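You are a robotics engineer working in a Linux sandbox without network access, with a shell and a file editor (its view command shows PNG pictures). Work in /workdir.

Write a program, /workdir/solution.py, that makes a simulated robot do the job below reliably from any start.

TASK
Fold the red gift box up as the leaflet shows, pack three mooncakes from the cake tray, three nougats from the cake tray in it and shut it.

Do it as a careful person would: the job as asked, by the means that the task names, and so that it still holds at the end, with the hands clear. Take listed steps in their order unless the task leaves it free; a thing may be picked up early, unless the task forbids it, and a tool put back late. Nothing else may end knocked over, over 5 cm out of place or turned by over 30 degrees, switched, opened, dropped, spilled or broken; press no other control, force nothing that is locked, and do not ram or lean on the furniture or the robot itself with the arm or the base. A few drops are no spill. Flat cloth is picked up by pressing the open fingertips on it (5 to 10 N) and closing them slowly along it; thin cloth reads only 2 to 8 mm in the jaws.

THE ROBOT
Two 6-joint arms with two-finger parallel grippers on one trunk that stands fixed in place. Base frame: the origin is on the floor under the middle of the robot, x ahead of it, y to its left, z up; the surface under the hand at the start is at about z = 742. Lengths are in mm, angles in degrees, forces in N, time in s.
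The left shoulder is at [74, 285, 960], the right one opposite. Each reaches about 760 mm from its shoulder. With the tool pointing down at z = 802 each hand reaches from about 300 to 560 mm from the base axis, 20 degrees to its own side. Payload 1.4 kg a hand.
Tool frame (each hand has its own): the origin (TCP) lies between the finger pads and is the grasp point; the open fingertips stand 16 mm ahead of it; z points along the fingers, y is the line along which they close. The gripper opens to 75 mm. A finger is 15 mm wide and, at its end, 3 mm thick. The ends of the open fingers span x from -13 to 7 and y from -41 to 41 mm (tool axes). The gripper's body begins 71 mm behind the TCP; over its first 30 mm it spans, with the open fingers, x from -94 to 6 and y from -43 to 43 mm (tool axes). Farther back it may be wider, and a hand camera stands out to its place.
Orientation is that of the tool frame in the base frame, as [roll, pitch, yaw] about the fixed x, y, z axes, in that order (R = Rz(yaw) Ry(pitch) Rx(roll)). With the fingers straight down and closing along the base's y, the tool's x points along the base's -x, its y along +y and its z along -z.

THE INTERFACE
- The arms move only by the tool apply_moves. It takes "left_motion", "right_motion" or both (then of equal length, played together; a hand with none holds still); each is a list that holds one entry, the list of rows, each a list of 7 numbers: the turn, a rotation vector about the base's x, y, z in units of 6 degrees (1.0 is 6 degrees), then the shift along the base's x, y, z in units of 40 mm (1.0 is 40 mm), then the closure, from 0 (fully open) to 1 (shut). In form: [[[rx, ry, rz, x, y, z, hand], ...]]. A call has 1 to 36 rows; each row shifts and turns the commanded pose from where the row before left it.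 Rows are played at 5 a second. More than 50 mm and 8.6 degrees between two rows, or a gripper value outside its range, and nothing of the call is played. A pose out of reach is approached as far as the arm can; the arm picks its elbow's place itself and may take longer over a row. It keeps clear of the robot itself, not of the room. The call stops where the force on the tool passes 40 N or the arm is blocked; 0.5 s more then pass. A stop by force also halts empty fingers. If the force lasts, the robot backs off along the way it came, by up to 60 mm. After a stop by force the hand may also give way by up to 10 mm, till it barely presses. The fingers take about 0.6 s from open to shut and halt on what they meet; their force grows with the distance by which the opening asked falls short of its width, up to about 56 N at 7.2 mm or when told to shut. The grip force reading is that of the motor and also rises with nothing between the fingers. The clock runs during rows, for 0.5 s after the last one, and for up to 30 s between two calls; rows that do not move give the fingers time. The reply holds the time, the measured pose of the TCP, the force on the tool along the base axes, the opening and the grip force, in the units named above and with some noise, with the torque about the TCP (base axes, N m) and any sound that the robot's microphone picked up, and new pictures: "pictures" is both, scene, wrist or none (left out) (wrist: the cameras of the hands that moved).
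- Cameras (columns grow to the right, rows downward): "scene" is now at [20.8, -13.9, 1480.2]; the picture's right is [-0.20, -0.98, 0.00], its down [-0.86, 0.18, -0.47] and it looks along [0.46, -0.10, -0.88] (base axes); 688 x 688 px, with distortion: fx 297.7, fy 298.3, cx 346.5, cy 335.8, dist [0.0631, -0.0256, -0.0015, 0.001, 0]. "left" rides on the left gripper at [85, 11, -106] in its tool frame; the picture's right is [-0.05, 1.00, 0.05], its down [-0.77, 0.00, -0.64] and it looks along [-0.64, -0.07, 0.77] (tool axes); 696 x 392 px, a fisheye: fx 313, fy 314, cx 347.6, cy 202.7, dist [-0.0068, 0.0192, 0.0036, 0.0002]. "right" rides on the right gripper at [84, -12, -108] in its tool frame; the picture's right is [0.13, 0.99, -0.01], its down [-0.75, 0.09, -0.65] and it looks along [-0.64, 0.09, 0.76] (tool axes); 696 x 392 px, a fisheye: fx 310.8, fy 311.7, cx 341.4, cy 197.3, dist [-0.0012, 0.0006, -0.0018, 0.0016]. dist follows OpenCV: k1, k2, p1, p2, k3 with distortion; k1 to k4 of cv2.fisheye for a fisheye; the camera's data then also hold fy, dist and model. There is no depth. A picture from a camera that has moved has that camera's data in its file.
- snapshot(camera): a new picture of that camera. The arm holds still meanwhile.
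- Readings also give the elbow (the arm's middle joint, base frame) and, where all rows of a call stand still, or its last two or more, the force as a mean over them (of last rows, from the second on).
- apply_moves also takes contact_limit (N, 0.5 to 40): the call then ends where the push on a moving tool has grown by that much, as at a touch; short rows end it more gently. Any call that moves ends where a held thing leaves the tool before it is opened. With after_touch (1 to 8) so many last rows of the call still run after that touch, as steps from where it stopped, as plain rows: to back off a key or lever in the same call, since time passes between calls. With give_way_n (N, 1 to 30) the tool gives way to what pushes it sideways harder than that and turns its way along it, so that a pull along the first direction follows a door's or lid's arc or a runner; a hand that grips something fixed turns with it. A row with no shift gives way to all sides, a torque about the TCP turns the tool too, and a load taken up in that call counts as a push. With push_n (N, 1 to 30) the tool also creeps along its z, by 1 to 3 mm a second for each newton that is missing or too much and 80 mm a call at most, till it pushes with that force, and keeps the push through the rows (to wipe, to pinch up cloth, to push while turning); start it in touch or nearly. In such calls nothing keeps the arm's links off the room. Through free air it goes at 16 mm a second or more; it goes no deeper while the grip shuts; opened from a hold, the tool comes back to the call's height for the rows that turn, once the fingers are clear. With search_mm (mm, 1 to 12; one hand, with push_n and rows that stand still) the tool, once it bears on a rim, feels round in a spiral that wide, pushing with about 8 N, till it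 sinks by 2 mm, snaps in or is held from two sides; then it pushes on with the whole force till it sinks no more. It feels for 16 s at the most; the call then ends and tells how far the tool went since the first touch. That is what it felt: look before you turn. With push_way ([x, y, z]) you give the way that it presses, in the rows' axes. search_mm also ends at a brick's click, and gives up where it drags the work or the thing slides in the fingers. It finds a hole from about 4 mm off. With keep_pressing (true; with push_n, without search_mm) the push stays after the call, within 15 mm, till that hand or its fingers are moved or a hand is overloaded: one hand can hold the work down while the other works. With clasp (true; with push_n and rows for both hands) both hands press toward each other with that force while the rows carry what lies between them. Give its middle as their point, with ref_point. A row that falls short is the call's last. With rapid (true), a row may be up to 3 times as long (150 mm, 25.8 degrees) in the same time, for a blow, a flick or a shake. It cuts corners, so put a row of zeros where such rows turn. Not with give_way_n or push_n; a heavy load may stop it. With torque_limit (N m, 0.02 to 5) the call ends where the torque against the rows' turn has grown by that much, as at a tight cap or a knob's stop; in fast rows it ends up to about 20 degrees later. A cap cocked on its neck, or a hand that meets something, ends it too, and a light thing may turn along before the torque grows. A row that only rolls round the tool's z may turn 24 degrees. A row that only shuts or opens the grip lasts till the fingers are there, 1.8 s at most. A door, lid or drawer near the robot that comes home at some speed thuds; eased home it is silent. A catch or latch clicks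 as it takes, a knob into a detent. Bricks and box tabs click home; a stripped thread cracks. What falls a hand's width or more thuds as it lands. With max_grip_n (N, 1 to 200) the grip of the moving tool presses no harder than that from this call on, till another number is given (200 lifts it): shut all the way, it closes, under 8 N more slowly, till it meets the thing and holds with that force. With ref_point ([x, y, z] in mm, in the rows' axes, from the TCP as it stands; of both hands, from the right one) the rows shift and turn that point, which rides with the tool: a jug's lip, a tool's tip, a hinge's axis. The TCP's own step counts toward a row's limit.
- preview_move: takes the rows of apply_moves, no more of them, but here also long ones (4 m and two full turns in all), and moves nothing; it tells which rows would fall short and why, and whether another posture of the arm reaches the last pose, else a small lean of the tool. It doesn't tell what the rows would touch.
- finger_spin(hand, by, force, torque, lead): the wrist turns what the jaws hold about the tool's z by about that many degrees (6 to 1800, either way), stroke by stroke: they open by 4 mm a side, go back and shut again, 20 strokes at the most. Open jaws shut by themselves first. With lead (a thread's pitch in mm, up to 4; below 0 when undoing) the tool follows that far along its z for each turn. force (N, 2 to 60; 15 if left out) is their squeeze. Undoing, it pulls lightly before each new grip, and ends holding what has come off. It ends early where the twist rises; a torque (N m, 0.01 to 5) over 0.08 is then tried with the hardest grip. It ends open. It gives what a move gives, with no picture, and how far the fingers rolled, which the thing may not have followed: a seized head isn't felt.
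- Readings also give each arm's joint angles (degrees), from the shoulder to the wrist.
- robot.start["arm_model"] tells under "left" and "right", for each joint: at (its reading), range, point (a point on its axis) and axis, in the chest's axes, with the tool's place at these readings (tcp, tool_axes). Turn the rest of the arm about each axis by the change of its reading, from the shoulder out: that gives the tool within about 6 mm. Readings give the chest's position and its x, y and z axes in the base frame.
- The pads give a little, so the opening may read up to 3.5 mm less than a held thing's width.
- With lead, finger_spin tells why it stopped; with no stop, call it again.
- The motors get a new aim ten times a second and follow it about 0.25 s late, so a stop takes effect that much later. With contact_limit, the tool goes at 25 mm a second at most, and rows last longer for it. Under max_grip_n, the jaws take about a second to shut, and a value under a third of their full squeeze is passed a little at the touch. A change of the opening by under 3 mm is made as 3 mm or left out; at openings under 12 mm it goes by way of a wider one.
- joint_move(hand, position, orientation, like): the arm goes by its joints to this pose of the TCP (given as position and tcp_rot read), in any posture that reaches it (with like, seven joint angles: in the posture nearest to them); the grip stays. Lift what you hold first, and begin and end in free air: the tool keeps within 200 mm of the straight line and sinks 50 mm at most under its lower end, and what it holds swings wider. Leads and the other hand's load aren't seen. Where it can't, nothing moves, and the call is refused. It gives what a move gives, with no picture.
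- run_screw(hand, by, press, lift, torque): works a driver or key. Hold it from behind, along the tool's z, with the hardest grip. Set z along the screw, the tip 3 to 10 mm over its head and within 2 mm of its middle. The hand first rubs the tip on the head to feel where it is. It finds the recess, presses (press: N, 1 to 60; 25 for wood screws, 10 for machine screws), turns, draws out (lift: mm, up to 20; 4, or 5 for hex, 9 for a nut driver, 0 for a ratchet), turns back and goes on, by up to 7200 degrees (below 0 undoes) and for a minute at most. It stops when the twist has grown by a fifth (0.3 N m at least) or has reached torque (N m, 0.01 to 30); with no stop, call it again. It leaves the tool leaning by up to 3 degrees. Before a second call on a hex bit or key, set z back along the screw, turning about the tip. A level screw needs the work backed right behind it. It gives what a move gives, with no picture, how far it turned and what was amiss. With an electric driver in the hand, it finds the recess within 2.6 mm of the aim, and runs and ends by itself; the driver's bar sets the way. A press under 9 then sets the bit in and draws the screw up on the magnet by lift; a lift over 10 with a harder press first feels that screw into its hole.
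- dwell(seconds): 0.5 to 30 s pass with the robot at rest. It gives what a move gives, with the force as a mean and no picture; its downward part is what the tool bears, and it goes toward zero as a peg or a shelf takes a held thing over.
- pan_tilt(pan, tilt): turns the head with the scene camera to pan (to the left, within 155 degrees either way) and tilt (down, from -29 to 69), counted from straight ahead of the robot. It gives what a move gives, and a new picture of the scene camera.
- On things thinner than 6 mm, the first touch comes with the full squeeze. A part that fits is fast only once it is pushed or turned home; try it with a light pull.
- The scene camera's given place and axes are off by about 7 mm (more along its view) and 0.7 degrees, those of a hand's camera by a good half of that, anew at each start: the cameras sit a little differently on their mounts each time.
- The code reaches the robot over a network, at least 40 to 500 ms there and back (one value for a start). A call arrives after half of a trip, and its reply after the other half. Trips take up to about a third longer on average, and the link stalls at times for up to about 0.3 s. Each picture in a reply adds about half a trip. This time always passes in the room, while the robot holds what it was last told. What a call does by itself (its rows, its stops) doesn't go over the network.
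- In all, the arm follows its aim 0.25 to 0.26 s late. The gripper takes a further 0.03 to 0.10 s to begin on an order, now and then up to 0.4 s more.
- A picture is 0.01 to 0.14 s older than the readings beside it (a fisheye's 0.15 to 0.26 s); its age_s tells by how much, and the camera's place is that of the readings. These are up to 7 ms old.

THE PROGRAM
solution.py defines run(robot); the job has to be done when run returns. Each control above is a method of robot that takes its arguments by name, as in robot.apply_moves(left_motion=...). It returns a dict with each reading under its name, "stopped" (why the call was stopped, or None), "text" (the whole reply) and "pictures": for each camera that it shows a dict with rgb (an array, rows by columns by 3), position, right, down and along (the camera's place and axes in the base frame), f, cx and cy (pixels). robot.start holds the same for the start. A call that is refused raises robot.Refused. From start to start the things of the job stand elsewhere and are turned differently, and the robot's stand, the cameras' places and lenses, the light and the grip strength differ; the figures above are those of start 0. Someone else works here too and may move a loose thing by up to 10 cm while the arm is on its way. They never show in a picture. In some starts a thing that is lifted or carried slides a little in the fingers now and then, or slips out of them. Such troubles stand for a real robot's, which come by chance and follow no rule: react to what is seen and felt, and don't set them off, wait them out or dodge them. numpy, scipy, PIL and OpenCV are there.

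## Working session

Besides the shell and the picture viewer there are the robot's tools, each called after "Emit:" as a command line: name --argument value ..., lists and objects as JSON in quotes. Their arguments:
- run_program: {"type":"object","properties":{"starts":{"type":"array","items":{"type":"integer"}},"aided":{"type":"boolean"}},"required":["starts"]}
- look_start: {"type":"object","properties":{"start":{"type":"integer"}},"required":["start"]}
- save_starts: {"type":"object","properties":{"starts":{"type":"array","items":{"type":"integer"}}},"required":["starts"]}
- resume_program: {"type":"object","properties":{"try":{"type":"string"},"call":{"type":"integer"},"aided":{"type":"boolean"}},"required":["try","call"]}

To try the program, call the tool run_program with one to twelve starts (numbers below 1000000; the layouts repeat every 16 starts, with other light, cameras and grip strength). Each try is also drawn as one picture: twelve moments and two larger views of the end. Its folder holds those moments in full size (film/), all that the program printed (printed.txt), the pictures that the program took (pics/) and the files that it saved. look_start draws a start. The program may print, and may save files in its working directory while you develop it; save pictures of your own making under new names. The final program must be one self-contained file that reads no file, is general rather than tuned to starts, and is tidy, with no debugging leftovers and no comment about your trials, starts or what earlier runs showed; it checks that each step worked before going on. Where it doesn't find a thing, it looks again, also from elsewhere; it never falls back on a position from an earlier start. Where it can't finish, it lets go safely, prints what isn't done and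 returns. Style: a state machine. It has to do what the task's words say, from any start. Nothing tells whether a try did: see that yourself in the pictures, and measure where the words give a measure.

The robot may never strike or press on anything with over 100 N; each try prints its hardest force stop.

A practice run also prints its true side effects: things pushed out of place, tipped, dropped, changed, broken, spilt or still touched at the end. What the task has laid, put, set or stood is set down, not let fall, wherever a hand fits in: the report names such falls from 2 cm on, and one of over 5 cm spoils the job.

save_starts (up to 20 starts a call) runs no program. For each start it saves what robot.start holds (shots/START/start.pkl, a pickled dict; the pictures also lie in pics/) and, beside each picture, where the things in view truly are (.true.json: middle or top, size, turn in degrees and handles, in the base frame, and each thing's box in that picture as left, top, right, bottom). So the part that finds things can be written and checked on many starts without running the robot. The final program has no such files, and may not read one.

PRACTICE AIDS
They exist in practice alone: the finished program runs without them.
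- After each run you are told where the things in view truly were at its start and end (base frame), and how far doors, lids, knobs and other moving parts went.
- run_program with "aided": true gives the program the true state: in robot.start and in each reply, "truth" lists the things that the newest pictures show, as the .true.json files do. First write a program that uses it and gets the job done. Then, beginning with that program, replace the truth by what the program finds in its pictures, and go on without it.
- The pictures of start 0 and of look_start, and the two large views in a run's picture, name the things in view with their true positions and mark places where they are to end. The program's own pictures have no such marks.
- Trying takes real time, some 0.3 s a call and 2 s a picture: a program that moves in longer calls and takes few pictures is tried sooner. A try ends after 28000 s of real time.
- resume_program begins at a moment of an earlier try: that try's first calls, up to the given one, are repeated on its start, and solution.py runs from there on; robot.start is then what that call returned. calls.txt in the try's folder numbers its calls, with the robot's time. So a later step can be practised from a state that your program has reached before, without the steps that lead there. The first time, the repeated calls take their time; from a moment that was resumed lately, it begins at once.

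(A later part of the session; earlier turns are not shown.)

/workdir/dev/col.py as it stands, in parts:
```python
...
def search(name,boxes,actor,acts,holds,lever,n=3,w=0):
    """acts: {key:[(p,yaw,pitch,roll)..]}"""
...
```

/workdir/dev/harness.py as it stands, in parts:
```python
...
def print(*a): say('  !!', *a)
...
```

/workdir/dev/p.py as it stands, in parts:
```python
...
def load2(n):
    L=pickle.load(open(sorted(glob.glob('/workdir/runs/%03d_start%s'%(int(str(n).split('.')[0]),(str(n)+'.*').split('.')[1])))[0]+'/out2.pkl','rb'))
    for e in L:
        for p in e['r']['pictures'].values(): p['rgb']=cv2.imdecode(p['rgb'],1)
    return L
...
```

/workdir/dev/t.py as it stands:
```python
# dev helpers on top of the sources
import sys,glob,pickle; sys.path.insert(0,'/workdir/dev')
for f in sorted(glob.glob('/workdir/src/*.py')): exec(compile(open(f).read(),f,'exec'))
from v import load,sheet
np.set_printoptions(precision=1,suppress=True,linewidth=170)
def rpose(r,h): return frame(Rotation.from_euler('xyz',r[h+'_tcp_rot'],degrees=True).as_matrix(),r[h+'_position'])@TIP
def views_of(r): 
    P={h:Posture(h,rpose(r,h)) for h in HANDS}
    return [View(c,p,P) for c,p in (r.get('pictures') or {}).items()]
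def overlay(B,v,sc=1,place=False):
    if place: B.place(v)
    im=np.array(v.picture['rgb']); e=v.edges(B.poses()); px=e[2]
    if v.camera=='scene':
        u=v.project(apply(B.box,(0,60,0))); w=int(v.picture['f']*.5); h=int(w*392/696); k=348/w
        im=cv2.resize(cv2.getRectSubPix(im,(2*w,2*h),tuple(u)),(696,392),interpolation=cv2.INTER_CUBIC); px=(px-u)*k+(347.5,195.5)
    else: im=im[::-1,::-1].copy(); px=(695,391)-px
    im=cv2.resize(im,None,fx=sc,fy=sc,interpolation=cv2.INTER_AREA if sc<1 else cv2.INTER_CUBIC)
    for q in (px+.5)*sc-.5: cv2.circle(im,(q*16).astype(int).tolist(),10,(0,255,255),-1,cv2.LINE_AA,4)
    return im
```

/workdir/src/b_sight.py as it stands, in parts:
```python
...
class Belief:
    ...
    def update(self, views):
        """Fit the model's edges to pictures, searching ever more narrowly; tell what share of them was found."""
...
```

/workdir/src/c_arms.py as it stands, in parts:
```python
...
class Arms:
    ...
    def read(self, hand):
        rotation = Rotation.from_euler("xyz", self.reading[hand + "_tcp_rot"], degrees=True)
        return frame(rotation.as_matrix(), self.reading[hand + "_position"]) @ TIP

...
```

```bash
cd /workdir
cat dev/g.sh; dev/g.sh 100 61 308 412 | cut -c1-210
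```

```text
#!/bin/bash
# g.sh run start from to [width]
awk -v a=$3 -v b=$4 '/^#/{n=substr($1,2)+0} /^==/{match($0,/@[0-9]+/); n=substr($0,RSTART+1,RLENGTH-1)+0} n>=a&&n<=b' /workdir/runs/$(printf %03d $1)_start$2/log.txt | cut -c1-${5:-200}
== raise front @308 t=845 cpu=178
#309 l[-38.7 61.8 71.3] F(0 1 1) w0 r[-55.1 -186.2 95.7] F(1 0 1) w63
   gl 0.87
   ways r(55,-1)0 l(-38,62)26
#312 l[-38.2 62.2 4.2] F(-3 1 3) w0
#313 l[-38.7 63.5 1.7] F(-2 0 4) w0
#314 l[-39.2 63.0 1.3] F(-2 2 6) w0
#315 l[-39.3 62.5 1.2] F(2 1 6) w0
#316 l[-39.7 62.4 0.8] F(-3 4 11) w0
#317 l[-40.3 64.8 -1.6] F(-0 2 23) w0
#318 l[-40.7 64.8 -1.5] F(0 1 21) w0 r[-55.7 -185.3 80.3] F(-3 -1 2) w63
#319 l[-39.7 64.6 -1.2] F(0 1 21) w0 r[-51.8 -112.8 89.0] F(-4 -4 -0) w63 iw=7 wt=44 lfe=85 fw=72
#320 l[-39.7 64.6 -1.2] F(-0 0 21) w0 r[-51.8 -89.7 82.6] F(-2 -3 0) w63 iw=8 wt=49 lfe=89 fw=84 ls=79
#321 l[-39.8 64.7 -1.0] F(1 1 18) w0 r[-52.0 -76.1 74.0] F(-3 -5 3) w63 iw=11 wt=52 lfe=102 fw=92 ls=81
#322 l[-40.1 65.1 -1.3] F(-0 1 19) w0 r[-51.6 -73.7 65.4] F(-2 -4 7) w63 wt=57 iw=19 lfe=104 ls=82
#323 l[-40.7 65.3 -1.3] F(0 0 20) w0 r[-51.5 -73.6 59.4] F(1 -1 8) w63 lfe=103 wt=53 iw=31
#324 l[-40.6 65.1 -1.3] F(2 0 21) w0 r[-51.8 -71.8 52.3] F(-1 -2 10) w60 wt=56 iw=39 fw=91 ls=85
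#325 l[-40.6 65.1 -1.3] F(1 0 20) w0 r[-51.9 -70.6 48.7] F(1 -2 13) w56 lfe=102 wt=52 iw=50
#326 l[-40.6 65.1 -1.3] F(0 -0 20) w0 r[-51.9 -68.5 43.7] F(-0 -0 11) w48 lfe=100 iw=58 ls=86
#327 l[-40.6 65.1 -1.3] F(1 1 21) w0 r[-51.3 -67.6 34.8] F(-2 -1 4) w40 lfe=94 wt=68 iw=57 ls=87
#328 l[-40.2 59.8 2.9] F(-1 0 2) w0 r[-51.6 -68.7 32.7] F(-0 1 2) w35 !stopped in row 1 (right hand): the held thing left the tool; the commanded pose is now the measured one lfe=93 wt=72 iw=61 fw=90
#329 l[-40.4 66.8 -2.3] F(-1 -2 24) w0 r[-52.0 -72.9 24.5] F(-3 -2 3) w30 lfe=89 iw=66 wt=81 fw=88 ls=88
#330 l[-40.4 66.8 -2.3] F(-0 -1 22) w0 r[-52.6 -76.3 22.3] F(-0 1 5) w23 lfe=90 iw=72 fw=89 wt=86 ls=89
#331 l[-40.4 66.8 -2.3] F(-1 -2 23) w0 r[-52.8 -77.9 21.5] F(-2 -1 9) w17 iw=84 fw=90 wt=81
#332 l[-40.5 66.8 -2.3] F(0 -2 22) w0 r[-53.8 -80.3 23.8] F(-2 -0 -1) w17 fw=89 wt=82
#333 l[-40.5 66.8 -2.3] F(-1 -2 22) w0 r[-54.7 -80.1 25.4] F(-6 -2 0) w17
#334 l[-40.5 66.9 -2.3] F(-1 -2 21) w0 r[-54.8 -80.0 25.4] F(-3 -1 1) w17
#335 l[-40.5 66.9 -2.3] F(-0 -2 22) w0 r[-54.7 -80.3 25.5] F(-6 -3 2) w18
#336 l[-40.5 66.9 -2.3] F(-0 -1 22) w0 r[-55.0 -79.9 25.5] F(-2 0 3) w17
#337 l[-40.5 66.8 -2.3] F(-1 -2 22) w0 r[-56.0 -79.4 24.8] F(-3 -0 5) w17
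#338 l[-40.3 66.9 -2.4] F(-0 -2 22) w0 r[-55.8 -80.2 25.8] F(-4 -1 12) w17
#339 l[-40.3 66.9 -2.4] F(-0 -2 22) w0 r[-56.2 -81.0 27.1] F(-6 -1 17) w17
#340 l[-40.2 66.8 -2.4] F(0 -1 22) w0 r[-56.9 -81.4 29.2] F(-4 1 21) w16
#341 l[-40.2 66.8 -2.5] F(-0 -2 21) w0 r[-58.6 -82.1 31.8] F(-3 2 25) w16 wt=83
#342 l[-40.2 66.8 -2.5] F(0 -2 22) w0 r[-59.2 -82.2 32.3] F(-3 0 28) w16 iw=83
#344 l[-40.2 66.8 -2.5] F(1 -1 23) w0 r[-60.3 -83.1 32.8] F(2 3 28) w15 wt=84 iw=82
#345 iw=81
#346 l[-40.2 66.9 -2.5] F(0 -2 21) w0 r[-60.8 -82.8 31.5] F(5 3 30) w15
#347 wt=85 iw=80
#348 l[-40.2 66.9 -2.5] F(-1 -2 21) w0 r[-61.2 -83.4 33.4] F(6 4 32) w15
#349 wt=86 iw=79
#350 l[-40.2 66.9 -2.5] F(-0 -2 21) w0 r[-61.0 -83.4 32.9] F(6 5 34) w15 iw=78
#351 wt=87
#352 l[-40.4 66.9 -2.4] F(1 -1 23) w0 r[-60.0 -79.5 33.3] F(5 1 12) w15 wt=86
#353 l[-40.4 66.9 -2.3] F(-0 -2 22) w0 r[-61.2 -79.9 34.9] F(-1 -2 10) w15
#354 l[-40.4 66.9 -2.4] F(-0 -2 21) w0 r[-61.0 -79.9 35.0] F(-1 -2 10) w15
#355 l[-40.4 66.9 -2.4] F(-0 -1 21) w0 r[-61.0 -79.9 35.2] F(-2 -1 10) w15 iw=79
#356 l[-40.4 66.9 -2.4] F(-1 -1 21) w0 r[-61.2 -79.9 35.1] F(0 -1 11) w15
#357 l[-40.4 66.9 -2.4] F(0 -2 22) w0 r[-61.2 -79.7 34.9] F(2 -1 15) w15
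#358 l[-40.5 66.9 -2.4] F(0 -2 21) w0 r[-61.7 -79.6 34.7] F(4 -1 16) w15
#359 l[-40.5 66.9 -2.4] F(-1 -2 22) w0 r[-61.8 -79.6 34.4] F(6 -0 19) w15
#360 l[-40.5 66.9 -2.4] F(-1 -1 21) w0 r[-61.6 -79.6 34.2] F(2 -1 18) w15
#361 l[-39.9 66.2 -2.5] F(-0 -1 23) w0 r[-59.8 -80.9 33.8] F(-6 -3 25) w15 rgb=(371,8,747,6,0)
#362 l[-39.3 65.9 -2.5] F(0 -3 22) w0 r[-58.7 -82.6 32.1] F(-10 -4 28) w15 rgb=(372,8,747,6,0) wt=85
#364 l[-39.1 65.7 -2.5] F(-0 -3 21) w0 r[-59.4 -83.5 32.4] F(-9 -4 28) w15
#366 l[-39.3 65.8 -2.5] F(1 -3 20) w0 r[-60.3 -83.1 32.4] F(3 1 28) w15 wt=86 iw=78
#368 l[-39.1 65.8 -2.6] F(-0 -3 21) w0 r[-60.6 -83.8 33.5] F(-8 -3 33) w14
#369 wt=87 iw=77
#370 l[-39.3 65.8 -2.5] F(0 -1 22) w0 r[-60.5 -83.9 33.7] F(3 2 34) w14
#372 l[-39.3 65.8 -2.5] F(0 -2 20) w0 r[-61.5 -83.0 33.2] F(7 4 33) w14 wt=88 iw=76
#374 l[-39.1 65.8 -2.6] F(0 -2 21) w0 r[-61.5 -83.0 33.2] F(-5 -2 38) w14 iw=75
#375 wt=89
#376 l[-39.6 65.9 -2.4] F(0 -1 21) w0 r[-61.6 -80.7 30.1] F(3 1 6) w17 wt=88
#377 l[-39.6 66.0 -2.4] F(0 -2 20) w0 r[-61.8 -82.1 31.9] F(-7 -2 2) w17
#378 l[-39.5 66.0 -2.4] F(-1 -3 20) w0 r[-61.8 -82.0 32.0] F(-6 -2 2) w17
#379 l[-39.5 66.0 -2.4] F(-0 -2 21) w0 r[-61.9 -82.1 32.2] F(-5 -1 2) w17
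#380 l[-39.5 66.0 -2.4] F(0 -2 21) w0 r[-62.0 -82.0 31.9] F(-4 -2 5) w17
#381 l[-39.5 66.0 -2.4] F(-1 -1 21) w0 r[-62.3 -81.8 31.8] F(-6 -3 7) w17
#382 l[-39.5 66.0 -2.4] F(-1 -2 21) w0 r[-62.7 -81.2 31.5] F(-2 -1 9) w17
#383 l[-39.3 66.0 -2.5] F(-0 -3 21) w0 r[-62.1 -81.9 32.0] F(-9 -2 14) w17
#384 l[-39.3 66.0 -2.5] F(0 -1 20) w0 r[-62.2 -82.8 33.5] F(-8 -1 19) w17
#385 l[-39.3 66.0 -2.5] F(-0 -2 20) w0 r[-63.1 -82.7 36.0] F(-0 3 23) w16 wt=89
#386 l[-38.8 59.4 2.1] F(-2 -0 4) w0 r[-67.3 -84.0 43.8] F(3 2 6) w14 !stopped in row 1 (right hand): the held thing left the tool; the commanded pose is now the measured one rgb=(369,6,747,7,0) iw=74
#387 l[-40.7 65.4 -2.7] F(-1 -4 22) w0 r[-69.0 -86.2 40.3] F(0 4 30) w14 rgb=(370,6,747,7,0)
#388 rgb=(370,6,747,6,0) wt=90 iw=73
#389 l[-40.7 65.3 -2.7] F(-2 -3 22) w0 r[-69.5 -86.3 39.0] F(2 3 29) w14 iw=72
#390 wt=91 iw=69
#391 l[-40.6 65.3 -2.7] F(-2 -3 22) w0 r[-69.4 -86.4 39.3] F(-5 1 35) w14 iw=67
#392 !stopped (right hand): the force on the tool passed its limit at 42 N (the readings are from after the stop); the commanded pose is now the measured one rgb=(360,1,748,6,1) iw=66
#393 l[-39.2 59.3 1.9] F(-1 -1 4) w0 r[-77.9 -88.3 49.6] F(-1 0 8) w14 rgb=(360,1,747,6,0) iw=65
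#394 l[-39.1 59.4 1.8] F(-2 0 4) w0 r[-77.8 -88.2 49.6] F(-0 1 8) w14
#395 l[-39.0 59.5 1.7] F(-1 -1 3) w0 r[-77.7 -88.2 49.5] F(-0 0 7) w14 rgb=(361,1,747,6,0)
#396 l[-38.9 59.6 1.7] F(-1 0 4) w0 r[-77.6 -88.2 49.4] F(0 0 8) w14
#397 l[-38.9 59.6 1.6] F(-1 -1 3) w0 r[-77.6 -88.1 49.4] F(-0 0 8) w14 iw=64
#398 l[-38.8 59.7 1.6] F(-1 0 4) w0 r[-77.6 -88.1 49.4] F(0 1 8) w14
#399 l[-38.8 59.9 1.4] F(-1 0 4) w0 r[-77.6 -88.7 49.5] F(-1 -0 10) w12 !right hand out of reach, approached as far as the arm can: row 1 (row 1: joint 4 at its end (1 is at the shoulder); short by 16
  !! roll front: a hand fell short of its goal
== roll front @399 t=993 cpu=181
#400 l[-38.9 56.5 3.6] F(-1 1 2) w4 r[-77.6 -88.7 49.4] F(-1 1 10) w12 !right hand out of reach, approached as far as the arm can: row 1 (row 1: joint 4 at its end (1 is at the shoulder); short by 10.
#401 l[-39.6 54.9 5.5] F(2 -1 -1) w6 r[-77.5 -88.6 49.4] F(-2 -0 10) w12 !right hand out of reach, approached as far as the arm can: row 1 (row 1: joint 4 at its end (1 is at the shoulder); short by 1
#402 l[-38.2 51.1 8.9] F(0 0 -2) w8 r[-77.5 -88.6 49.4] F(0 0 10) w12 !right hand out of reach, approached as far as the arm can: row 1 (row 1: joint 4 at its end (1 is at the shoulder); short by 10.0
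#403 l[-38.4 40.8 49.6] F(-0 1 -3) w8 r[-77.8 -88.6 49.4] F(-1 1 10) w12 !right hand out of reach, approached as far as the arm can: row 1 (row 1: joint 4 at its end (1 is at the shoulder); short by 4
   sv 0.87 (368,16,7)e(7,14,1,1) fw=47(89) wt=23(88) iw=18(76) ls=80(89) rbe=124(69)
  !! recover: a hand fell short of its goal
== recover @403 t=998 cpu=181
#404 l[-37.9 36.5 52.8] F(0 1 -1) w11 r[-77.8 -88.6 49.4] F(-1 1 10) w12 !right hand out of reach, approached as far as the arm can: row 1 (row 1: joint 4 at its end (1 is at the shoulder); short by 1
#405 l[-38.1 32.5 57.4] F(1 -0 -2) w11 r[-77.8 -88.6 49.4] F(-1 -0 10) w12 !right hand out of reach, approached as far as the arm can: row 1 (row 1: joint 4 at its end (1 is at the shoulder); short by
#406 l[-36.1 27.1 62.8] F(-1 0 0) w14 r[-77.8 -88.6 49.4] F(-0 -0 9) w12 !right hand out of reach, approached as far as the arm can: row 1 (row 1: joint 4 at its end (1 is at the shoulder); short by 1
#407 rfe=90 rs=89
#408 rgb=(220,-696,1016,-76,53) wt=78 iw=91 ls=88 rs=88 bw=-3
#409 l[-59.1 168.3 159.0] F(-2 1 -0) w75 r[-95.5 -148.4 160.5] F(-3 -1 -1) w75 !heard: thud rgb=(272,-720,7,-91,0)
   sv 0.00 (368,16,7)e(96,736,741,98) fw=47(89) wt=23(78) iw=18(91) ls=80(88) rs=80(88) rbe=124(69)
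  !! recover: the box does not look as expected
== recover @412 t=1014 cpu=191
```

```bash
cd /workdir; grep -n -A14 'def on_front' src/e_ways.py; grep -n -A16 'def astride' src/e_ways.py; cat > dev/rf.py <<'EOF'
# rf.py run [starts]: compact trace of the tab pressing
import sys,glob,re
for d in sorted(glob.glob('/workdir/runs/%03d_start*'%int(sys.argv[1]))):
    s=d.split('start')[1]
    if sys.argv[2:] and s not in sys.argv[2:]: continue
    T={};seg=[];way=''
    for l in open(d+'/log.txt'):
        if l.startswith('   ways'): way=l.split()[1]
        if l[0]=='#':
            T.update(re.findall(r' (fw|wt|iw|lfe|rfe)=(-?\d+)',l))
            m=way and re.search(way[0]+r'\[(\S+) (\S+) (\S+)\] F\((\S+) (\S+) (\S+)\) w(\d+)',l)
            if m: seg.append((l.split()[0],*[round(float(x)) for x in m.groups()],dict(T),'click' in l,'stopped' in l))
        if l.startswith('=='):
            if 'roll front' in l and len(seg)>10:
                k=next((i for i,e in enumerate(seg) if i>8 and e[7]<26),len(seg)-1); out=[]
                for e in seg[k:k+int(__import__('os').environ.get('N',12))]: out.append('y%d z%d F%d w%d %s+%s%s%s'%(-e[2],e[3],e[6],e[7],e[8].get('wt'),e[8].get('iw'),' CLICK'*e[9],' STOP'*e[10]))
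                print(s,way,seg[k][0],len(seg)-k,'|'.join(out))
            seg=[]
EOF
N=5 python dev/rf.py 100; N=5 python dev/rf.py 97
```

```text
141:def on_front(crease, along, side, wall, knee, opening, inward=0.0, down=0.0, lean=0, room=0):
142-    """The goal of fingers that roll the front up: the inner one pushes the inner wall over, the outer one backs the wall."""
143-    angle = wall + knee
144-    point = crease.edge(angle, wall) + along * crease.axis - 14 * crease.radial(max(angle, 90)) - CARD / 2 * crease.onward(angle)
145-    point += (np.interp(angle, (90, 170, 200), (5, 3, 0)) + opening / 2 + room) * crease.flat
146-    rotation = turn(crease.axis, -lean) @ attitude(bearing(side * crease.axis))
147-    return Goal(frame(rotation, point), opening, -inward * crease.flat - down * Z)
148-
149-
150-def astride(crease, along, side, pitch):
151-    """The goal of fingers that pinch the rolled front; as they pitch back, the hand itself comes down on the ridge."""
152-    point = crease.middle + along * crease.axis + np.interp(pitch, (-40, -24), (-7, 25)) * Z - 3.4 * crease.flat
153-    return Goal(frame(attitude(bearing(side * crease.axis), pitch), point), 0)
154-
155-
150:def astride(crease, along, side, pitch):
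151-    """The goal of fingers that pinch the rolled front; as they pitch back, the hand itself comes down on the ridge."""
152-    point = crease.middle + along * crease.axis + np.interp(pitch, (-40, -24), (-7, 25)) * Z - 3.4 * crease.flat
153-    return Goal(frame(attitude(bearing(side * crease.axis), pitch), point), 0)
154-
155-
156-def rolling(angles):
157-    """Rolling the inner wall over the ears and pressing its tabs home."""
158-    crease, ways = Front(angles), []
159-    start = angles["front wall"], angles["wall top"] + angles["inner wall"], 62
160-    for offset, side in product((55, 75), (1, -1)):
161-        place = crease, -offset * side, side
162-        goals = [on_front(*place, *start, room=20), *(on_front(*place, *stage) for stage in ROLL[1::4]), astride(*place, -27)]
163-        ways.append(Way(0.2 * offset, place, goals))
164-    return Work(Ways(ways), holds(FLOOR_SPOTS, angles, {"front wall": 90, "wall top": 20, "inner wall": 70}))
165-
166-
48 r(55,-1)0 #318 13 y76 z22 F3 w24 52+105|y79 z21 F1 w16 53+114 STOP|y82 z22 F-2 w11 55+121|y82 z24 F-1 w11 55+121|y82 z24 F1 w11 55+121
49 r(55,-1)0 #387 17 y76 z26 F8 w22 46+109|y79 z24 F10 w16 51+114|y82 z25 F-1 w12 51+120|y82 z26 F2 w10 53+122|y82 z26 F1 w10 54+121
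50 r(55,-1)0 #320 16 y77 z24 F0 w21 56+102 STOP|y80 z22 F6 w15 58+111|y84 z24 F-3 w9 60+120|y84 z26 F0 w8 60+120|y84 z26 F0 w8 60+120
51 r(75,-1)0 #316 60 y-41 z71 F0 w0 21+9|y-40 z22 F1 w0 21+9|y-40 z6 F1 w0 21+9|y-40 z2 F1 w0 21+9|y-41 z2 F4 w0 21+9
54 r(75,-1)0 #297 12 y75 z21 F6 w22 74+86|y78 z21 F8 w14 72+100|y82 z24 F0 w9 70+110|y82 z25 F1 w9 70+110|y82 z26 F2 w9 70+110
55 r(55,-1)0 #420 27 y73 z29 F21 w24 34+112|y76 z27 F22 w18 43+116|y79 z27 F4 w15 46+120|y79 z27 F3 w14 46+122|y79 z27 F6 w14 46+122
56 r(75,-1)0 #329 17 y74 z32 F19 w24 32+112|y76 z30 F23 w19 36+116|y80 z24 F-2 w13 47+123|y80 z26 F-1 w13 48+122|y80 z26 F0 w13 48+122
57 r(55,-1)0 #336 16 y74 z28 F17 w24 35+113|y77 z26 F17 w17 45+117|y80 z25 F2 w16 46+120|y80 z26 F3 w15 46+121|y80 z26 F4 w15 46+122
57 r(75,-1)0 #378 13 y75 z21 F0 w23 49+108 STOP|y79 z20 F0 w15 55+115 STOP|y82 z24 F-3 w9 60+120|y82 z24 F-2 w9 60+119|y83 z25 F0 w9 60+119
60 r(55,-1)0 #309 14 y75 z26 F2 w23 44+110 STOP|y78 z21 F7 w16 47+119|y81 z22 F-3 w12 50+122|y82 z23 F0 w12 51+122|y82 z24 F-1 w12 51+122
61 r(55,-1)0 #330 55 y76 z22 F5 w23 86+72|y78 z22 F9 w17 81+84|y80 z24 F-1 w17 82+84|y80 z25 F0 w17 82+84|y80 z25 F1 w17 82+84
62 l(-75,1)0 #285 29 y75 z29 F20 w25 37+110|y79 z27 F21 w18 44+116|y80 z27 F7 w16 46+118|y81 z29 F6 w16 46+120|y81 z29 F6 w15 46+121
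66 r(55,-1)0 #442 27 y76 z24 F6 w21 63+96|y80 z21 F7 w13 65+108|y84 z24 F-3 w8 64+115|y84 z24 F-1 w9 63+117|y84 z25 F-1 w8 63+117
66 r(55,-1)0 #498 16 y76 z24 F11 w24 45+108|y78 z17 F0 w16 57+113 STOP|y84 z22 F-4 w8 60+120|y84 z23 F-2 w9 60+120|y84 z23 F-3 w8 60+120
32 r(55,-1)0 #309 13 y79 z24 F3 w17 58+108 STOP|y81 z25 F3 w14 58+111|y82 z27 F5 w13 58+113|y82 z27 F2 w12 58+116|y82 z27 F4 w11 59+116
33 r(55,-1)0 #335 14 y75 z24 F1 w23 51+104 STOP|y80 z22 F8 w16 54+112|y83 z24 F1 w10 56+121|y82 z26 F1 w9 58+121|y83 z26 F2 w9 59+120
36 r(75,-1)0 #319 13 y76 z23 F7 w22 58+100|y79 z21 F8 w15 61+109|y84 z24 F-2 w9 61+118|y83 z26 F0 w9 61+119|y84 z26 F1 w9 61+119
37 r(55,-1)0 #396 14 y79 z21 F0 w15 44+123 STOP|y81 z24 F-3 w15 44+123|y81 z25 F1 w15 45+123|y81 z26 F1 w15 45+123|y81 z26 F1 w15 45+123
40 r(55,-1)0 #456 15 y75 z23 F5 w22 52+106|y78 z21 F0 w16 52+115 STOP|y81 z24 F-2 w11 54+121|y82 z25 F0 w11 55+121|y82 z26 F1 w9 58+121
41 r(75,-1)0 #359 15 y76 z22 F6 w22 51+107|y79 z22 F0 w17 51+115 STOP|y82 z24 F-1 w11 53+121|y82 z26 F1 w11 53+121|y82 z26 F1 w11 53+121
42 r(75,-1)0 #325 14 y75 z25 F7 w22 57+100|y79 z22 F1 w15 60+110 STOP|y83 z24 F0 w9 60+119|y83 z26 F0 w9 60+119|y83 z26 F2 w9 60+119
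43 r(55,-1)0 #333 17 y75 z25 F10 w21 53+103|y79 z23 F13 w14 55+113|y83 z25 F0 w9 57+122|y84 z27 F1 w9 59+121|y84 z27 F2 w9 59+120
44 r(75,-1)0 #283 13 y74 z23 F3 w24 63+94|y78 z20 F4 w15 65+106|y81 z24 F-2 w9 64+116|y82 z25 F-1 w9 63+117|y82 z26 F0 w9 63+117
45 r(75,-1)0 #359 27 y74 z27 F15 w24 39+110|y76 z26 F16 w19 44+115|y78 z27 F4 w18 46+115|y78 z27 F3 w17 46+118|y78 z27 F3 w16 45+119
46 l(-55,1)0 #297 16 y18 z-2 F15 w0 26+7|y17 z19 F1 w0 26+7|y-180 z159 F0 w75 25+6|y-63 z73 F2 w0 25+6|y182 z84 F1 w62 25+6
46 l(-55,1)0 #391 12 y78 z19 F5 w22 71+91|y81 z16 F3 w14 70+103|y84 z22 F-2 w9 70+110|y84 z23 F1 w9 69+111|y84 z23 F3 w9 69+111
47 r(55,-1)0 #279 14 y77 z23 F5 w21 62+97|y80 z21 F1 w17 61+105 STOP|y84 z22 F-2 w9 62+117|y84 z23 F0 w9 62+117|y84 z24 F0 w9 62+117
```

```bash
cd /workdir; grep -E '^#(399|400|401|403) ' runs/100_start61/log.txt | sed 's/.*!//' | cut -c1-420; python - <<'EOF'
import sys; sys.argv=['x']
exec(open('dev/p.py').read())
L=load2('100.61')
for e in L:
    if e['n'] in (340,350,385,386,387,391,392,393,398,399,400,403,406): print(e['n'],e['r'].get('right_joint angles'),e['r'].get('right_tcp_rot'),[k for k in e if k not in('r','T','n')])
EOF
grep -E '^ *(393|398|399|400|401|403)\b' runs/100_start61/calls.txt | cut -c1-400; sed -n 112,212p src/a_geometry.py
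```

```text
right hand out of reach, approached as far as the arm can: row 1 (row 1: joint 4 at its end (1 is at the shoulder); short by 16.0 mm and 0.0 degrees) rgb=(361,2,747,6,0) wt=88 iw=76
right hand out of reach, approached as far as the arm can: row 1 (row 1: joint 4 at its end (1 is at the shoulder); short by 10.0 mm and 0.0 degrees)
right hand out of reach, approached as far as the arm can: row 1 (row 1: joint 4 at its end (1 is at the shoulder); short by 11.0 mm and 0.0 degrees)
right hand out of reach, approached as far as the arm can: row 1 (row 1: joint 4 at its end (1 is at the shoulder); short by 42.0 mm and 4.0 degrees)
340 [31.0, 64.5, 0.0, 61.0, 82.3, 79.2, 22.9] [-178.1, -29.7, -175.1] ['name', 'args', 'B']
350 [30.2, 69.3, 0.0, 54.3, 89.3, 76.9, 19.6] [-179.8, -35.1, -173.3] ['name', 'args', 'B']
385 [30.9, 66.8, 0.0, 57.5, 87.3, 78.3, 22.0] [-177.5, -33.3, -175.1] ['name', 'args', 'B']
386 [30.7, 67.1, 0.0, 56.3, 90.0, 77.4, 20.1] [-178.7, -35.5, -173.5] ['name', 'args', 'B']
387 [30.6, 70.3, 0.0, 52.6, 93.3, 77.7, 20.2] [-176.9, -37.8, -174.6] ['name', 'args', 'B']
391 [30.4, 70.5, 0.0, 52.7, 93.2, 76.9, 19.5] [-178.0, -38.3, -174.1] ['name', 'args', 'B']
392 [30.3, 66.6, 0.0, 58.2, 91.5, 76.3, 19.3] [-178.8, -38.5, -173.9] ['name', 'args', 'B']
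393 [30.4, 66.7, 0.0, 58.2, 91.5, 76.3, 19.4] [-178.8, -38.5, -173.9] ['name', 'args', 'B']
398 [30.4, 66.7, 0.0, 58.2, 91.4, 76.3, 19.4] [-178.8, -38.4, -173.9] ['name', 'args', 'B']
399 [30.4, 66.6, 0.0, 58.2, 91.4, 76.4, 18.7] [-179.3, -38.3, -173.0] ['name', 'args', 'B']
400 [30.4, 66.6, 0.0, 58.2, 91.4, 76.4, 18.7] [-179.3, -38.3, -173.0] ['name', 'args', 'B']
403 [30.4, 66.6, 0.0, 58.2, 91.4, 76.4, 18.7] [-179.4, -38.3, -173.0] ['name', 'args', 'B']
406 [30.4, 66.6, 0.0, 58.2, 91.3, 76.4, 18.7] [-179.4, -38.3, -173.0] ['name', 'args', 'B']
393 985.6 s apply_moves
398 991.0 s apply_moves
399 992.6 s apply_moves
400 994.1 s apply_moves
401 995.7 s apply_moves
403 998.4 s apply_moves
        trials = np.r_[best, np.clip(random.choice(best, count) + steps, start - spread, start + spread)]
    return best[0], scores.max()


# ---------------------------------------------------------------- the arms

HANDS = {"left": 1, "right": -1}
FOOT = {hand: np.array([60.0, 300 * side, 960]) for hand, side in HANDS.items()}
DECK_FRONT, DECK_TOP = 150, 895
TIP = frame(origin=(2, 0, 16))
OPEN = 75.0
JOINT_RANGE = np.array([[-148, 173], [-88, 118], [14, 175], [-88, 88], [2, 178], [-118, 118]])
JOINT_STIFFNESS = np.array([310, 310, 310, 9.4, 9.4, 9.4]) * 1000 * np.pi / 180  # N mm per degree


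def other(hand):
    return "right" if hand == "left" else "left"


def attitude(yaw, pitch=0, roll=0):
    """Fingers down with the camera trailing behind `yaw`; pitch points them ahead, roll to the left."""
    return turn(Z, yaw) @ turn(Y, -pitch) @ turn(X, roll) @ np.diag([-1.0, 1, -1])


def azimuth(hand, point):
    return bearing(point - FOOT[hand])


def hand_balls(pose, opening):
    """Balls that cover the fingers from their tips on (8), then the hand and its camera (8)."""
    jaw = np.array([(0, 2, -8), (-10, 2, -28), (-22, 6, -56), (-66, 8, -74), (-12, 0, -95), (-76, 0, -95)])
    jaw = jaw + scaled(np.maximum(np.asarray(opening)[..., None] / 2, [0, 0, 0, 0, 40, 40]), Y)
    jaws = apply(pose, np.repeat(jaw, 2, -2) * np.tile([(1, 1, 1), (1, -1, 1)], (6, 1)))
    body = apply(pose, [(-46, 0, -120), (-46, 0, -150), (25, 0, -135), (85, 0, -128)])
    return balls_at(np.concatenate([jaws, body], -2), [*np.repeat([8, 14, 22, 22, 24, 24], 2), 33, 33, 16, 26])


class Posture:
    """The joints of an arm that put its fingertips at a pose."""

    def __init__(self, hand, pose):
        side, foot, back, fingers = HANDS[hand], FOOT[hand], pose[..., :3, 0], pose[..., :3, 2]
        wrist = apply(pose, (-46, 0, -182.5))
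        aim = azimuth(hand, wrist)
        out, across = heading(aim), heading(aim + 90)
        link = unit(fingers - scaled(dot(fingers, across), across))
        shoulder, knuckle = foot + 20 * out, wrist - 74 * link
        span = knuckle - shoulder
        stretch = (dot(span, span) - 264 ** 2 - 252.2 ** 2) / (2 * 264 * 252.2)
        bend = np.arccos(np.clip(stretch, -1, 1))
        lift = np.arctan2(dot(span, out), span @ Z) - np.arctan2(252.2 * np.sin(bend), 264 + 252.2 * np.cos(bend))
        elbow = shoulder + 264 * (scaled(np.sin(lift), out) + scaled(np.cos(lift), Z))
        slope = np.arctan2(dot(link, out), link @ Z) % (2 * np.pi)
        swing = np.cross(across, link)
        spin = np.arctan2(dot(np.cross(swing, back), fingers), dot(swing, back))
        lift, bend, slope, lean, spin = np.degrees([lift, bend, slope, np.arcsin(dot(fingers, across)), spin])
        self.angles = np.stack([-side * aim, lift, bend + 13.8, slope - lift - bend - 13.8,
                                90 + side * lean, -side * spin], -1)
        self.margin = np.minimum(self.angles - JOINT_RANGE[:, 0], JOINT_RANGE[:, 1] - self.angles).min(-1)
        self.pose = pose
        self.points = np.array([foot + 0 * wrist, shoulder, elbow, knuckle, wrist, wrist])
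        self.axes = np.array([Z + 0 * wrist, across, across, across, swing, fingers])

    def displacement(self, offsets):
        """The motion of the hand when each joint turns by its offset."""
        return reduce(np.matmul, about(self.points, self.axes, offsets))

    def torques(self, point, force):
        return dot(np.cross(point - self.points, force), self.axes)

    def led(self, force):
        """The pose to ask of the soft joints so that the fingertips push with a force."""
        return self.displacement((self.torques(self.pose[..., :3, 3], force).T / JOINT_STIFFNESS).T) @ self.pose

    def weight(self):
        """The torque of the arm's own weight on each joint, in N m."""
        hand = self.torques(apply(self.pose, (-35, 0, -110)), -10 * Z)
        wrist = self.torques(self.points[3], -10 * Z) * [1, 1, 1, 0, 0, 0]
        elbow = self.torques(self.points[2], -12 * Z) * [1, 1, 0, 0, 0, 0]
        return (hand + wrist + elbow) / 1000

    def balls(self, opening):
        """Balls that cover the hand, the wrist, the forearm and the upper arm."""
        shoulder, elbow, knuckle, wrist = self.points[1:5]
        arm = np.stack([wrist - 66 * self.axes[4], wrist, (wrist + knuckle) / 2,
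                        *np.linspace(knuckle, elbow + 40 * Z, 7), *np.linspace(elbow, shoulder, 7)[:5]], -2)
        radii = [39, 40, 46, 48, 42, 40, 44, 57, 66, 62] + [55] * 5
        return np.concatenate([hand_balls(self.pose, opening), balls_at(arm, radii)], -2)


def deck_gap(balls):
    """The room between an arm and the deck on which the arms stand."""
    beyond = np.maximum(balls[..., [0, 2]] - (DECK_FRONT, DECK_TOP), 0)
    return (length(beyond) - balls[..., 3]).min(-1)


# ---------------------------------------------------------------- the box

# The flat blank in the box frame: the origin is in the middle of the floor, x points to the
# right side and y to the lid. The first two corners of an outline are the ends of its crease.
CARD = 3.0
```

```bash
cd /workdir; grep -n -A16 '^def within_reach' src/*.py | cut -d- -f3-; for a in "50 325 337" "57 344 354" "66 449 472" "66 506 515"; do echo $a; dev/g.sh 100 $a 400 | sed -E 's/l\[[^]]*\] F\([^)]*\) w0 //; s/\(the readings.*measured one//; s/ rgb=\([^)]*\)//' | cut -c1-150; done
```

```text
src/c_arms.py:6:def within_reach(hand, pose, margin=8):
    """The pose, with the fingers leaning outward and turning back as far as the joints need to keep a margin."""
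    for _ in range(30):
        posture = Posture(hand, pose)
        _, _, elbow, wrist, _, spin = posture.angles
        if elbow > JOINT_RANGE[2, 0] + 2 * margin and wrist < JOINT_RANGE[3, 1] - margin:
            break
        pose = about(pose[:3, 3], posture.axes[1], -1.5) @ pose
    excess = spin - np.clip(spin, *JOINT_RANGE[5] + (margin, -margin))
    return pose @ frame(turn(Z, HANDS[hand] * excess))


def raised(goal, height):
    return goal._replace(pose=shifted(goal.pose, height * Z))


def placed(origin, goal):
50 325 337
#325 r[-57.3 -83.5 25.9] F(-6 -2 0) w8
#326 r[-57.5 -83.5 25.7] F(-1 -1 1) w8
#327 r[-57.5 -83.4 25.4] F(-9 -4 7) w8
#328 r[-54.8 -84.6 25.1] F(-13 -5 12) w8
#329 r[-51.4 -85.8 24.0] F(-12 -4 15) w8
#330 r[-48.8 -87.5 24.4] F(-12 -5 20) w8 iw=119
#331 r[-47.4 -88.5 24.8] F(-12 -6 25) w8 wt=61
#332 r[-47.6 -90.7 23.2] F(-11 -5 26) w8 iw=118
#333 r[-45.5 -92.0 23.0] F(-13 -7 29) w8 wt=62
#334 iw=116 wt=64
#335 r[-44.0 -92.5 22.3] F(-16 -6 35) w9 iw=114 wt=66
#336 iw=110 wt=70
#337 r[-36.6 -94.2 28.2] F(2 1 14) w9 !stopped in row 1 (right hand): the force on the tool passed its limit at 46 N  lbe=78 iw=105 wt=75 ls=89
  !! roll front: stopped in row 1 (right hand): the force on the tool passed its limit at 46 N 
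== roll front @337 t=838 cpu=91
57 344 354
#344 r[-56.3 -80.7 27.5] F(-6 -1 15) w14 iw=121 wt=48
#345 r[-56.9 -81.1 29.5] F(-4 1 20) w14 iw=120
#346 r[-58.3 -81.7 31.1] F(-3 1 23) w14 wt=51 iw=118
#347 r[-59.4 -82.1 32.5] F(-3 1 26) w14 wt=56 iw=112
#348 r[-60.3 -82.4 32.6] F(0 1 28) w14 wt=73 iw=97 fw=89
#349 wt=76 iw=94
#350 r[-61.1 -83.0 32.1] F(-4 1 31) w14 iw=93
#352 r[-61.4 -83.7 33.4] F(-2 2 32) w13 wt=77
#354 r[-58.6 -82.4 43.1] F(-5 -2 15) w13 !stopped in row 1 (right hand): the force on the tool passed its limit at 52 N  iw=92
  !! roll front: stopped in row 1 (right hand): the force on the tool passed its limit at 52 N 
== roll front @354 t=823 cpu=132
66 449 472
#449 r[-54.2 -84.5 24.7] F(4 1 8) w8
#450 r[-52.6 -85.6 23.9] F(-10 -1 12) w8 iw=117
#451 r[-50.3 -87.2 23.3] F(-14 -2 17) w8 wt=63
#452 r[-48.7 -88.6 23.9] F(-13 -2 24) w8 iw=116
#453 r[-48.4 -89.3 22.9] F(-13 -2 26) w9 wt=64
#454 r[-47.6 -91.3 21.7] F(-14 -0 28) w9
#455 iw=115 wt=65
#456 r[-47.2 -93.0 22.1] F(-16 -1 34) w9 iw=114 wt=66
#457 iw=112 wt=68
#458 r[-55.9 -86.7 23.0] F(4 -1 -2) w8 iw=113 wt=67
#459 r[-55.4 -88.2 24.6] F(-6 -3 1) w9 iw=116 wt=64
#460 r[-55.6 -88.1 24.8] F(-6 -1 1) w8
#461 r[-55.7 -87.9 25.0] F(-6 -3 1) w8 iw=117 wt=63
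#462 r[-56.0 -87.7 25.1] F(-6 -3 3) w8
#463 r[-55.1 -88.1 24.6] F(-4 -2 8) w8 wt=62
#464 r[-53.4 -88.6 24.0] F(-9 -3 12) w8 wt=63
#465 r[-51.1 -89.5 23.4] F(-12 -2 18) w9 iw=116
#466 r[-49.6 -90.4 23.9] F(-13 -3 24) w9 wt=64
#467 r[-48.9 -91.5 23.1] F(-14 -2 27) w9 iw=115
#468 r[-48.8 -92.9 22.3] F(-14 -1 27) w9 wt=65
#469 iw=114
#470 r[-47.8 -94.5 22.8] F(-16 -3 32) w9 wt=66 bw=1
#471 iw=112 wt=67 bw=0
#472 r[-41.9 -93.8 28.7] F(-2 -1 16) w9 !stopped in row 1 (right hand): the force on the tool passed its limit at 41 N  wt=68
  !! roll front: stopped in row 1 (right hand): the force on the tool passed its limit at 41 N 
== roll front @472 t=1095 cpu=143
66 506 515
#506 r[-46.3 -88.2 19.4] F(-13 -2 12) w8 wt=61
#507 r[-44.8 -88.9 19.0] F(-13 -1 16) w8 iw=118
#508 r[-42.7 -90.5 19.6] F(-10 0 21) w9 wt=62
#509 r[-42.1 -91.9 19.0] F(-14 -1 25) w9 iw=117 wt=63
#510 r[-41.6 -92.9 18.5] F(-13 -4 26) w9 iw=116 wt=64
#511 r[-41.7 -94.4 18.9] F(-16 -3 31) w9 iw=113 wt=67 bw=1
#512 iw=109 wt=71 bw=0
#513 r[-40.7 -94.4 18.6] F(-11 -1 35) w9 iw=106 wt=74 bw=1
#514 !heard: click, click iw=99 wt=81 bw=0 ls=89
#515 r[-37.8 -92.0 24.9] F(1 2 14) w15 !stopped in row 2 (right hand): the force on the tool passed its limit at 45 N  wt=84 iw=95
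  !! roll front: stopped in row 2 (right hand): the force on the tool passed its limit at 45 N 
== roll front @515 t=1165 cpu=147
```

```bash
cd /workdir; for d in runs/09[4-7]_start* runs/100_start*; do echo -n "${d#runs/}: "; grep -o -E '^#[0-9]+ .*heard: [a-z, ]*' $d/log.txt | sed -E 's/^(#[0-9]+) .*heard: /\1 /; s/ (iw|wt|rgb|fw|ls|rs|lfe|rfe|lbe|rbe|bw|l|lf|ct)$//' | tr '\n' ';'; echo; done | sed 's/_start/./' | paste -sd' ' | fold -w 4000; dev/g.sh 100 50 337 790 | grep -E ' (fw|wt)=|^==|!' | sed -E 's/ rgb=\([^)]*\)//' | cut -c1-190
```

```text
094.1: #332 click, click; 094.10: #361 click, click; 094.12: #318 click, click; 094.14: #390 click, click; 094.4: #339 click, click; 094.8: #357 click, click; 095.10:  095.12:  096.0: #273 click, click; 096.2: #474 click, click; 096.3: #503 click, click; 096.5: #306 click, click; 096.6: #380 click, click; 096.7: #291 click, click; 097.32: #319 click, click; 097.33: #346 click, click; 097.36: #329 click, click; 097.37: #408 click, click; 097.40: #468 click, click; 097.41: #371 click, click; 097.42: #336 click, click; 097.43: #349 click, click; 097.44: #293 click, click; 097.45: #385 click, click; 097.46: #400 click, click; 097.47: #290 click, click; 100.48: #328 click, click; 100.49: #402 click, click; 100.50:  100.51: #390 click, click; 100.54: #306 click, click; 100.55: #447 click, click; 100.56: #346 click, click; 100.57: #388 click, click; 100.60: #320 click, click; 100.61: #409 thud; 100.62: #319 click, click; 100.66: #514 click, click;
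#337 l[-33.5 53.3 4.3] F(1 0 4) w0 r[-36.6 -94.2 28.2] F(2 1 14) w9 !stopped in row 1 (right hand): the force on the tool passed its limit at 46 N (the readings are from after the stop); the
  !! roll front: stopped in row 1 (right hand): the force on the tool passed its limit at 46 N (the readings are from after the stop); the commanded pose is now the measured one
== roll front @337 t=838 cpu=91
#338 l[-31.8 50.3 6.2] F(1 0 4) w22 r[-37.7 -94.1 28.3] F(5 2 14) w22 wt=77 iw=102
#339 l[-35.0 57.7 14.7] F(0 -0 -1) w22 r[-44.1 -94.5 34.3] F(4 1 -1) w22 wt=74 iw=105 ls=88
   sv 0.87 (390,-29,17)e(-11,-1,4,1) fw=91 wt=90(74) iw=90(105) ls=81(88) rs=86(78) rbe=112(88)
== recover @344 t=847 cpu=94
#354 l[-40.4 183.5 154.2] F(4 -2 0) w75 r[-133.7 -126.6 159.0] F(-3 -0 -2) w75 wt=72 iw=107
   sv 0.97 (464,-61,17)e(-8,0,4,1) wt=90(72) iw=90(107) ls=86(88) rs=91(88) rbe=113(87)
   sv 0.94 (461,-59,15)e(-9,1,3,0) wt=90(72) iw=90(107) llw=90 rbe=112(87)
== crease lid @398 t=982 cpu=105
   sv 0.96 (464,-58,16)e(-8,1,3,0) wt=90(72) iw=90(107) rbe=112(87) rlw=95
== crease lid @433 t=1072 cpu=109
#463 l[-40.2 484.0 157.0] F(0 -1 -2) w75 r[-135.8 160.0 158.4] F(2 3 0) w75 wt=71
   sv 0.97 (468,-61,16)e(-8,0,3,0) wt=90(71) iw=90(107) lf=81 rbe=112(88)
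== crease lid @466 t=1151 cpu=112
   sv 0.93 (404,26,-11)e(-10,0,3,0) wt=90(71) iw=90(108) rbe=112(88)
#497 l[93.0 140.9 106.8] F(-2 6 -3) w3 r[-40.5 -64.4 0.8] F(-2 -1 23) w0 iw=105 fw=89 wt=60 ls=87 lid=-2
#503 r[-40.5 -62.9 18.2] F(1 1 -2) w0 iw=73 lfe=88 ls=86 fw=77 wt=43
#504 l[-118.2 252.1 160.6] F(2 1 -0) w74 r[-59.5 -64.1 161.3] F(2 1 -0) w75 iw=69 lfe=82 ls=82 wt=41 fw=53 lid=-2
   sv 0.96 (397,2,-8)e(-10,-1,3,0) fw=93(53) wt=90(41) iw=90(69) bw=18(-0) ls=81 rs=87(82) rbe=88
== raise back @507 t=1249 cpu=124
== find cakes @510 t=1261 cpu=126
== take cake @523 t=1291 cpu=127
== place cake @529 t=1304 cpu=128
== take cake @531 t=1310 cpu=128
== settle cake @555 t=1352 cpu=129
== take cake @568 t=1378 cpu=129
#572 r[43.7 -27.9 6.4] F(2 2 -1) w52 rs=80 fw=49 lfe=80
== place cake @574 t=1389 cpu=130
== take cake @576 t=1393 cpu=130
== settle cake @600 t=1436 cpu=130
== take cake @614 t=1464 cpu=131
== place cake @620 t=1477 cpu=132
== take cake @622 t=1481 cpu=132
== settle cake @646 t=1522 cpu=132
== take cake @659 t=1547 cpu=133
#663 r[-46.5 -26.6 7.4] F(0 0 0) w52 ls=80 fw=46
== place cake @665 t=1561 cpu=133
== take cake @680 t=1589 cpu=134
== place cake @686 t=1602 cpu=135
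== take cake @700 t=1627 cpu=135
== place cake @706 t=1639 cpu=135
#710 r[0.0 -79.3 62.8] F(-0 1 5) w0 fw=48 lfe=83
#711 r[0.1 -78.0 61.7] F(-3 -1 8) w0 fw=50 rfe=84 lfe=86
#712 r[-0.1 -76.8 61.2] F(-2 -1 7) w0 iw=70 fw=51 rfe=85 lfe=87
#713 r[-0.3 -76.0 61.0] F(-1 1 8) w0 fw=52 rfe=87 lfe=88
#714 r[-0.4 -74.7 60.4] F(0 -0 10) w0 fw=53 rfe=88 lfe=90
#715 r[0.2 -83.6 59.3] F(1 1 12) w0 iw=72 fw=46 rfe=80 lfe=82
#717 l[-25.3 174.0 151.8] F(3 2 -1) w0 r[0.5 -84.7 58.5] F(-3 1 11) w0 iw=73 fw=45 lid=7
#718 l[-24.6 118.7 173.3] F(3 0 -0) w0 r[0.4 -85.3 58.4] F(-3 -0 10) w0 iw=74 fw=44 lid=8 lfe=80
#720 l[-23.9 30.0 168.2] F(-1 3 1) w0 r[0.4 -85.6 58.2] F(-2 0 10) w0 lid=26 fw=43
#723 iw=75 wt=42 fw=42
#724 r[0.7 -67.8 57.3] F(-1 -1 7) w0 iw=73 lf=86 fw=56 rfe=96 lfe=96
#728 l[-25.7 -43.4 86.6] F(-3 8 11) w0 lf=121 iw=78 lid=74 fw=60 rfe=102 lfe=102
#730 l[-26.0 -54.9 84.7] F(-1 8 17) w0 iw=79 wt=41
#731 l[-26.9 -60.6 83.2] F(1 8 25) w0 iw=83 wt=37 fw=61
#733 l[-28.8 -59.2 79.8] F(1 9 27) w0 iw=85 wt=36 rfe=100
#735 fw=62 lfe=98 rfe=98
#736 l[-24.8 -53.7 90.8] F(3 -2 -0) w0 lf=83 lid=77 iw=77 wt=39 fw=53 rfe=85 lfe=85
#737 lf=81 iw=76 fw=51
   sv 0.70 (393,4,-6)e(-9,24,3,1) fw=99(51) wt=90(39) iw=90(70) bw=80(21) lid=18(46) rs=81
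== shut lid @742 t=1715 cpu=139
  !! shut lid: the box is not where it was
== shut lid @745 t=1725 cpu=139
   sv 0.73 (393,4,-6)e(-9,24,3,1) fw=99(51) wt=90(39) iw=90(70) bw=80(21) lid=18(46) lf=87(80)
== recover @752 t=1735 cpu=141
#768 r[0.8 -83.2 41.9] F(-3 4 13) w0 iw=71 fw=50 lfe=80 rs=81 ls=81
#769 l[24.4 79.9 177.7] F(-2 0 0) w0 r[1.3 -82.1 41.4] F(3 4 10) w0 iw=72 fw=49 rlw=93
#770 l[23.9 173.0 152.8] F(0 1 2) w0 r[1.2 -84.0 40.8] F(-1 3 10) w0 fw=47 rs=82 ls=82
#772 l[25.4 61.8 176.7] F(-4 1 -0) w0 r[1.2 -85.0 40.5] F(-0 3 9) w0 fw=46 lid=48
#773 l[24.5 27.4 168.9] F(-6 3 -2) w0 r[1.1 -85.5 40.1] F(-0 3 10) w0 wt=40 lid=52 lfe=79
#774 l[23.7 0.2 157.8] F(-2 4 6) w0 r[1.1 -86.2 39.2] F(-3 2 9) w0 iw=74 fw=45 lid=53 rlw=92 rs=83
#775 l[23.1 -23.2 142.1] F(-3 8 12) w0 r[1.1 -87.5 38.8] F(0 1 10) w0 fw=43 lid=54 lfe=81 rlw=95 rs=85
#776 iw=76 fw=27 lid=56 wt=41 lf=79 lfe=74 rlw=94 rs=81
#777 r[-1.0 -84.1 43.1] F(-0 -4 -2) w0 iw=69 lid=55 fw=40 lf=86 rlw=93
#778 l[23.1 -26.9 127.5] F(-2 11 18) w0 iw=73 fw=31 lid=57 lf=82
#779 l[22.5 -32.3 120.8] F(2 14 25) w0 iw=76 fw=19 lid=59 lf=77
  !! shut lid: the lid has caught on something
== shut lid @779 t=1788 cpu=142
#780 l[21.5 -28.7 120.1] F(-5 5 1) w22 r[-4.5 -111.8 30.2] F(2 -0 -1) w22 iw=74 lid=58 fw=10 lf=88 bw=85
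#781 l[22.0 -26.8 133.8] F(6 -3 -1) w22 r[-5.4 -112.8 43.7] F(2 1 -0) w22 iw=68 lid=56 fw=21 wt=40 lf=82
#782 l[33.1 -24.8 149.1] F(-5 2 -1) w22 r[6.2 -112.4 58.0] F(-2 0 1) w22 iw=67 lid=52 fw=25
   sv 0.71 (385,-11,-6)e(-13,18,2,1) fw=98(25) wt=90(40) iw=90(67) bw=77(85) lid=15(44) lf=94(82) lfe=86(74) llw=91(66) rs=76(81)
== recover @786 t=1797 cpu=144
  !! shut lid: the box is not where it was
== shut lid @789 t=1809 cpu=148
```

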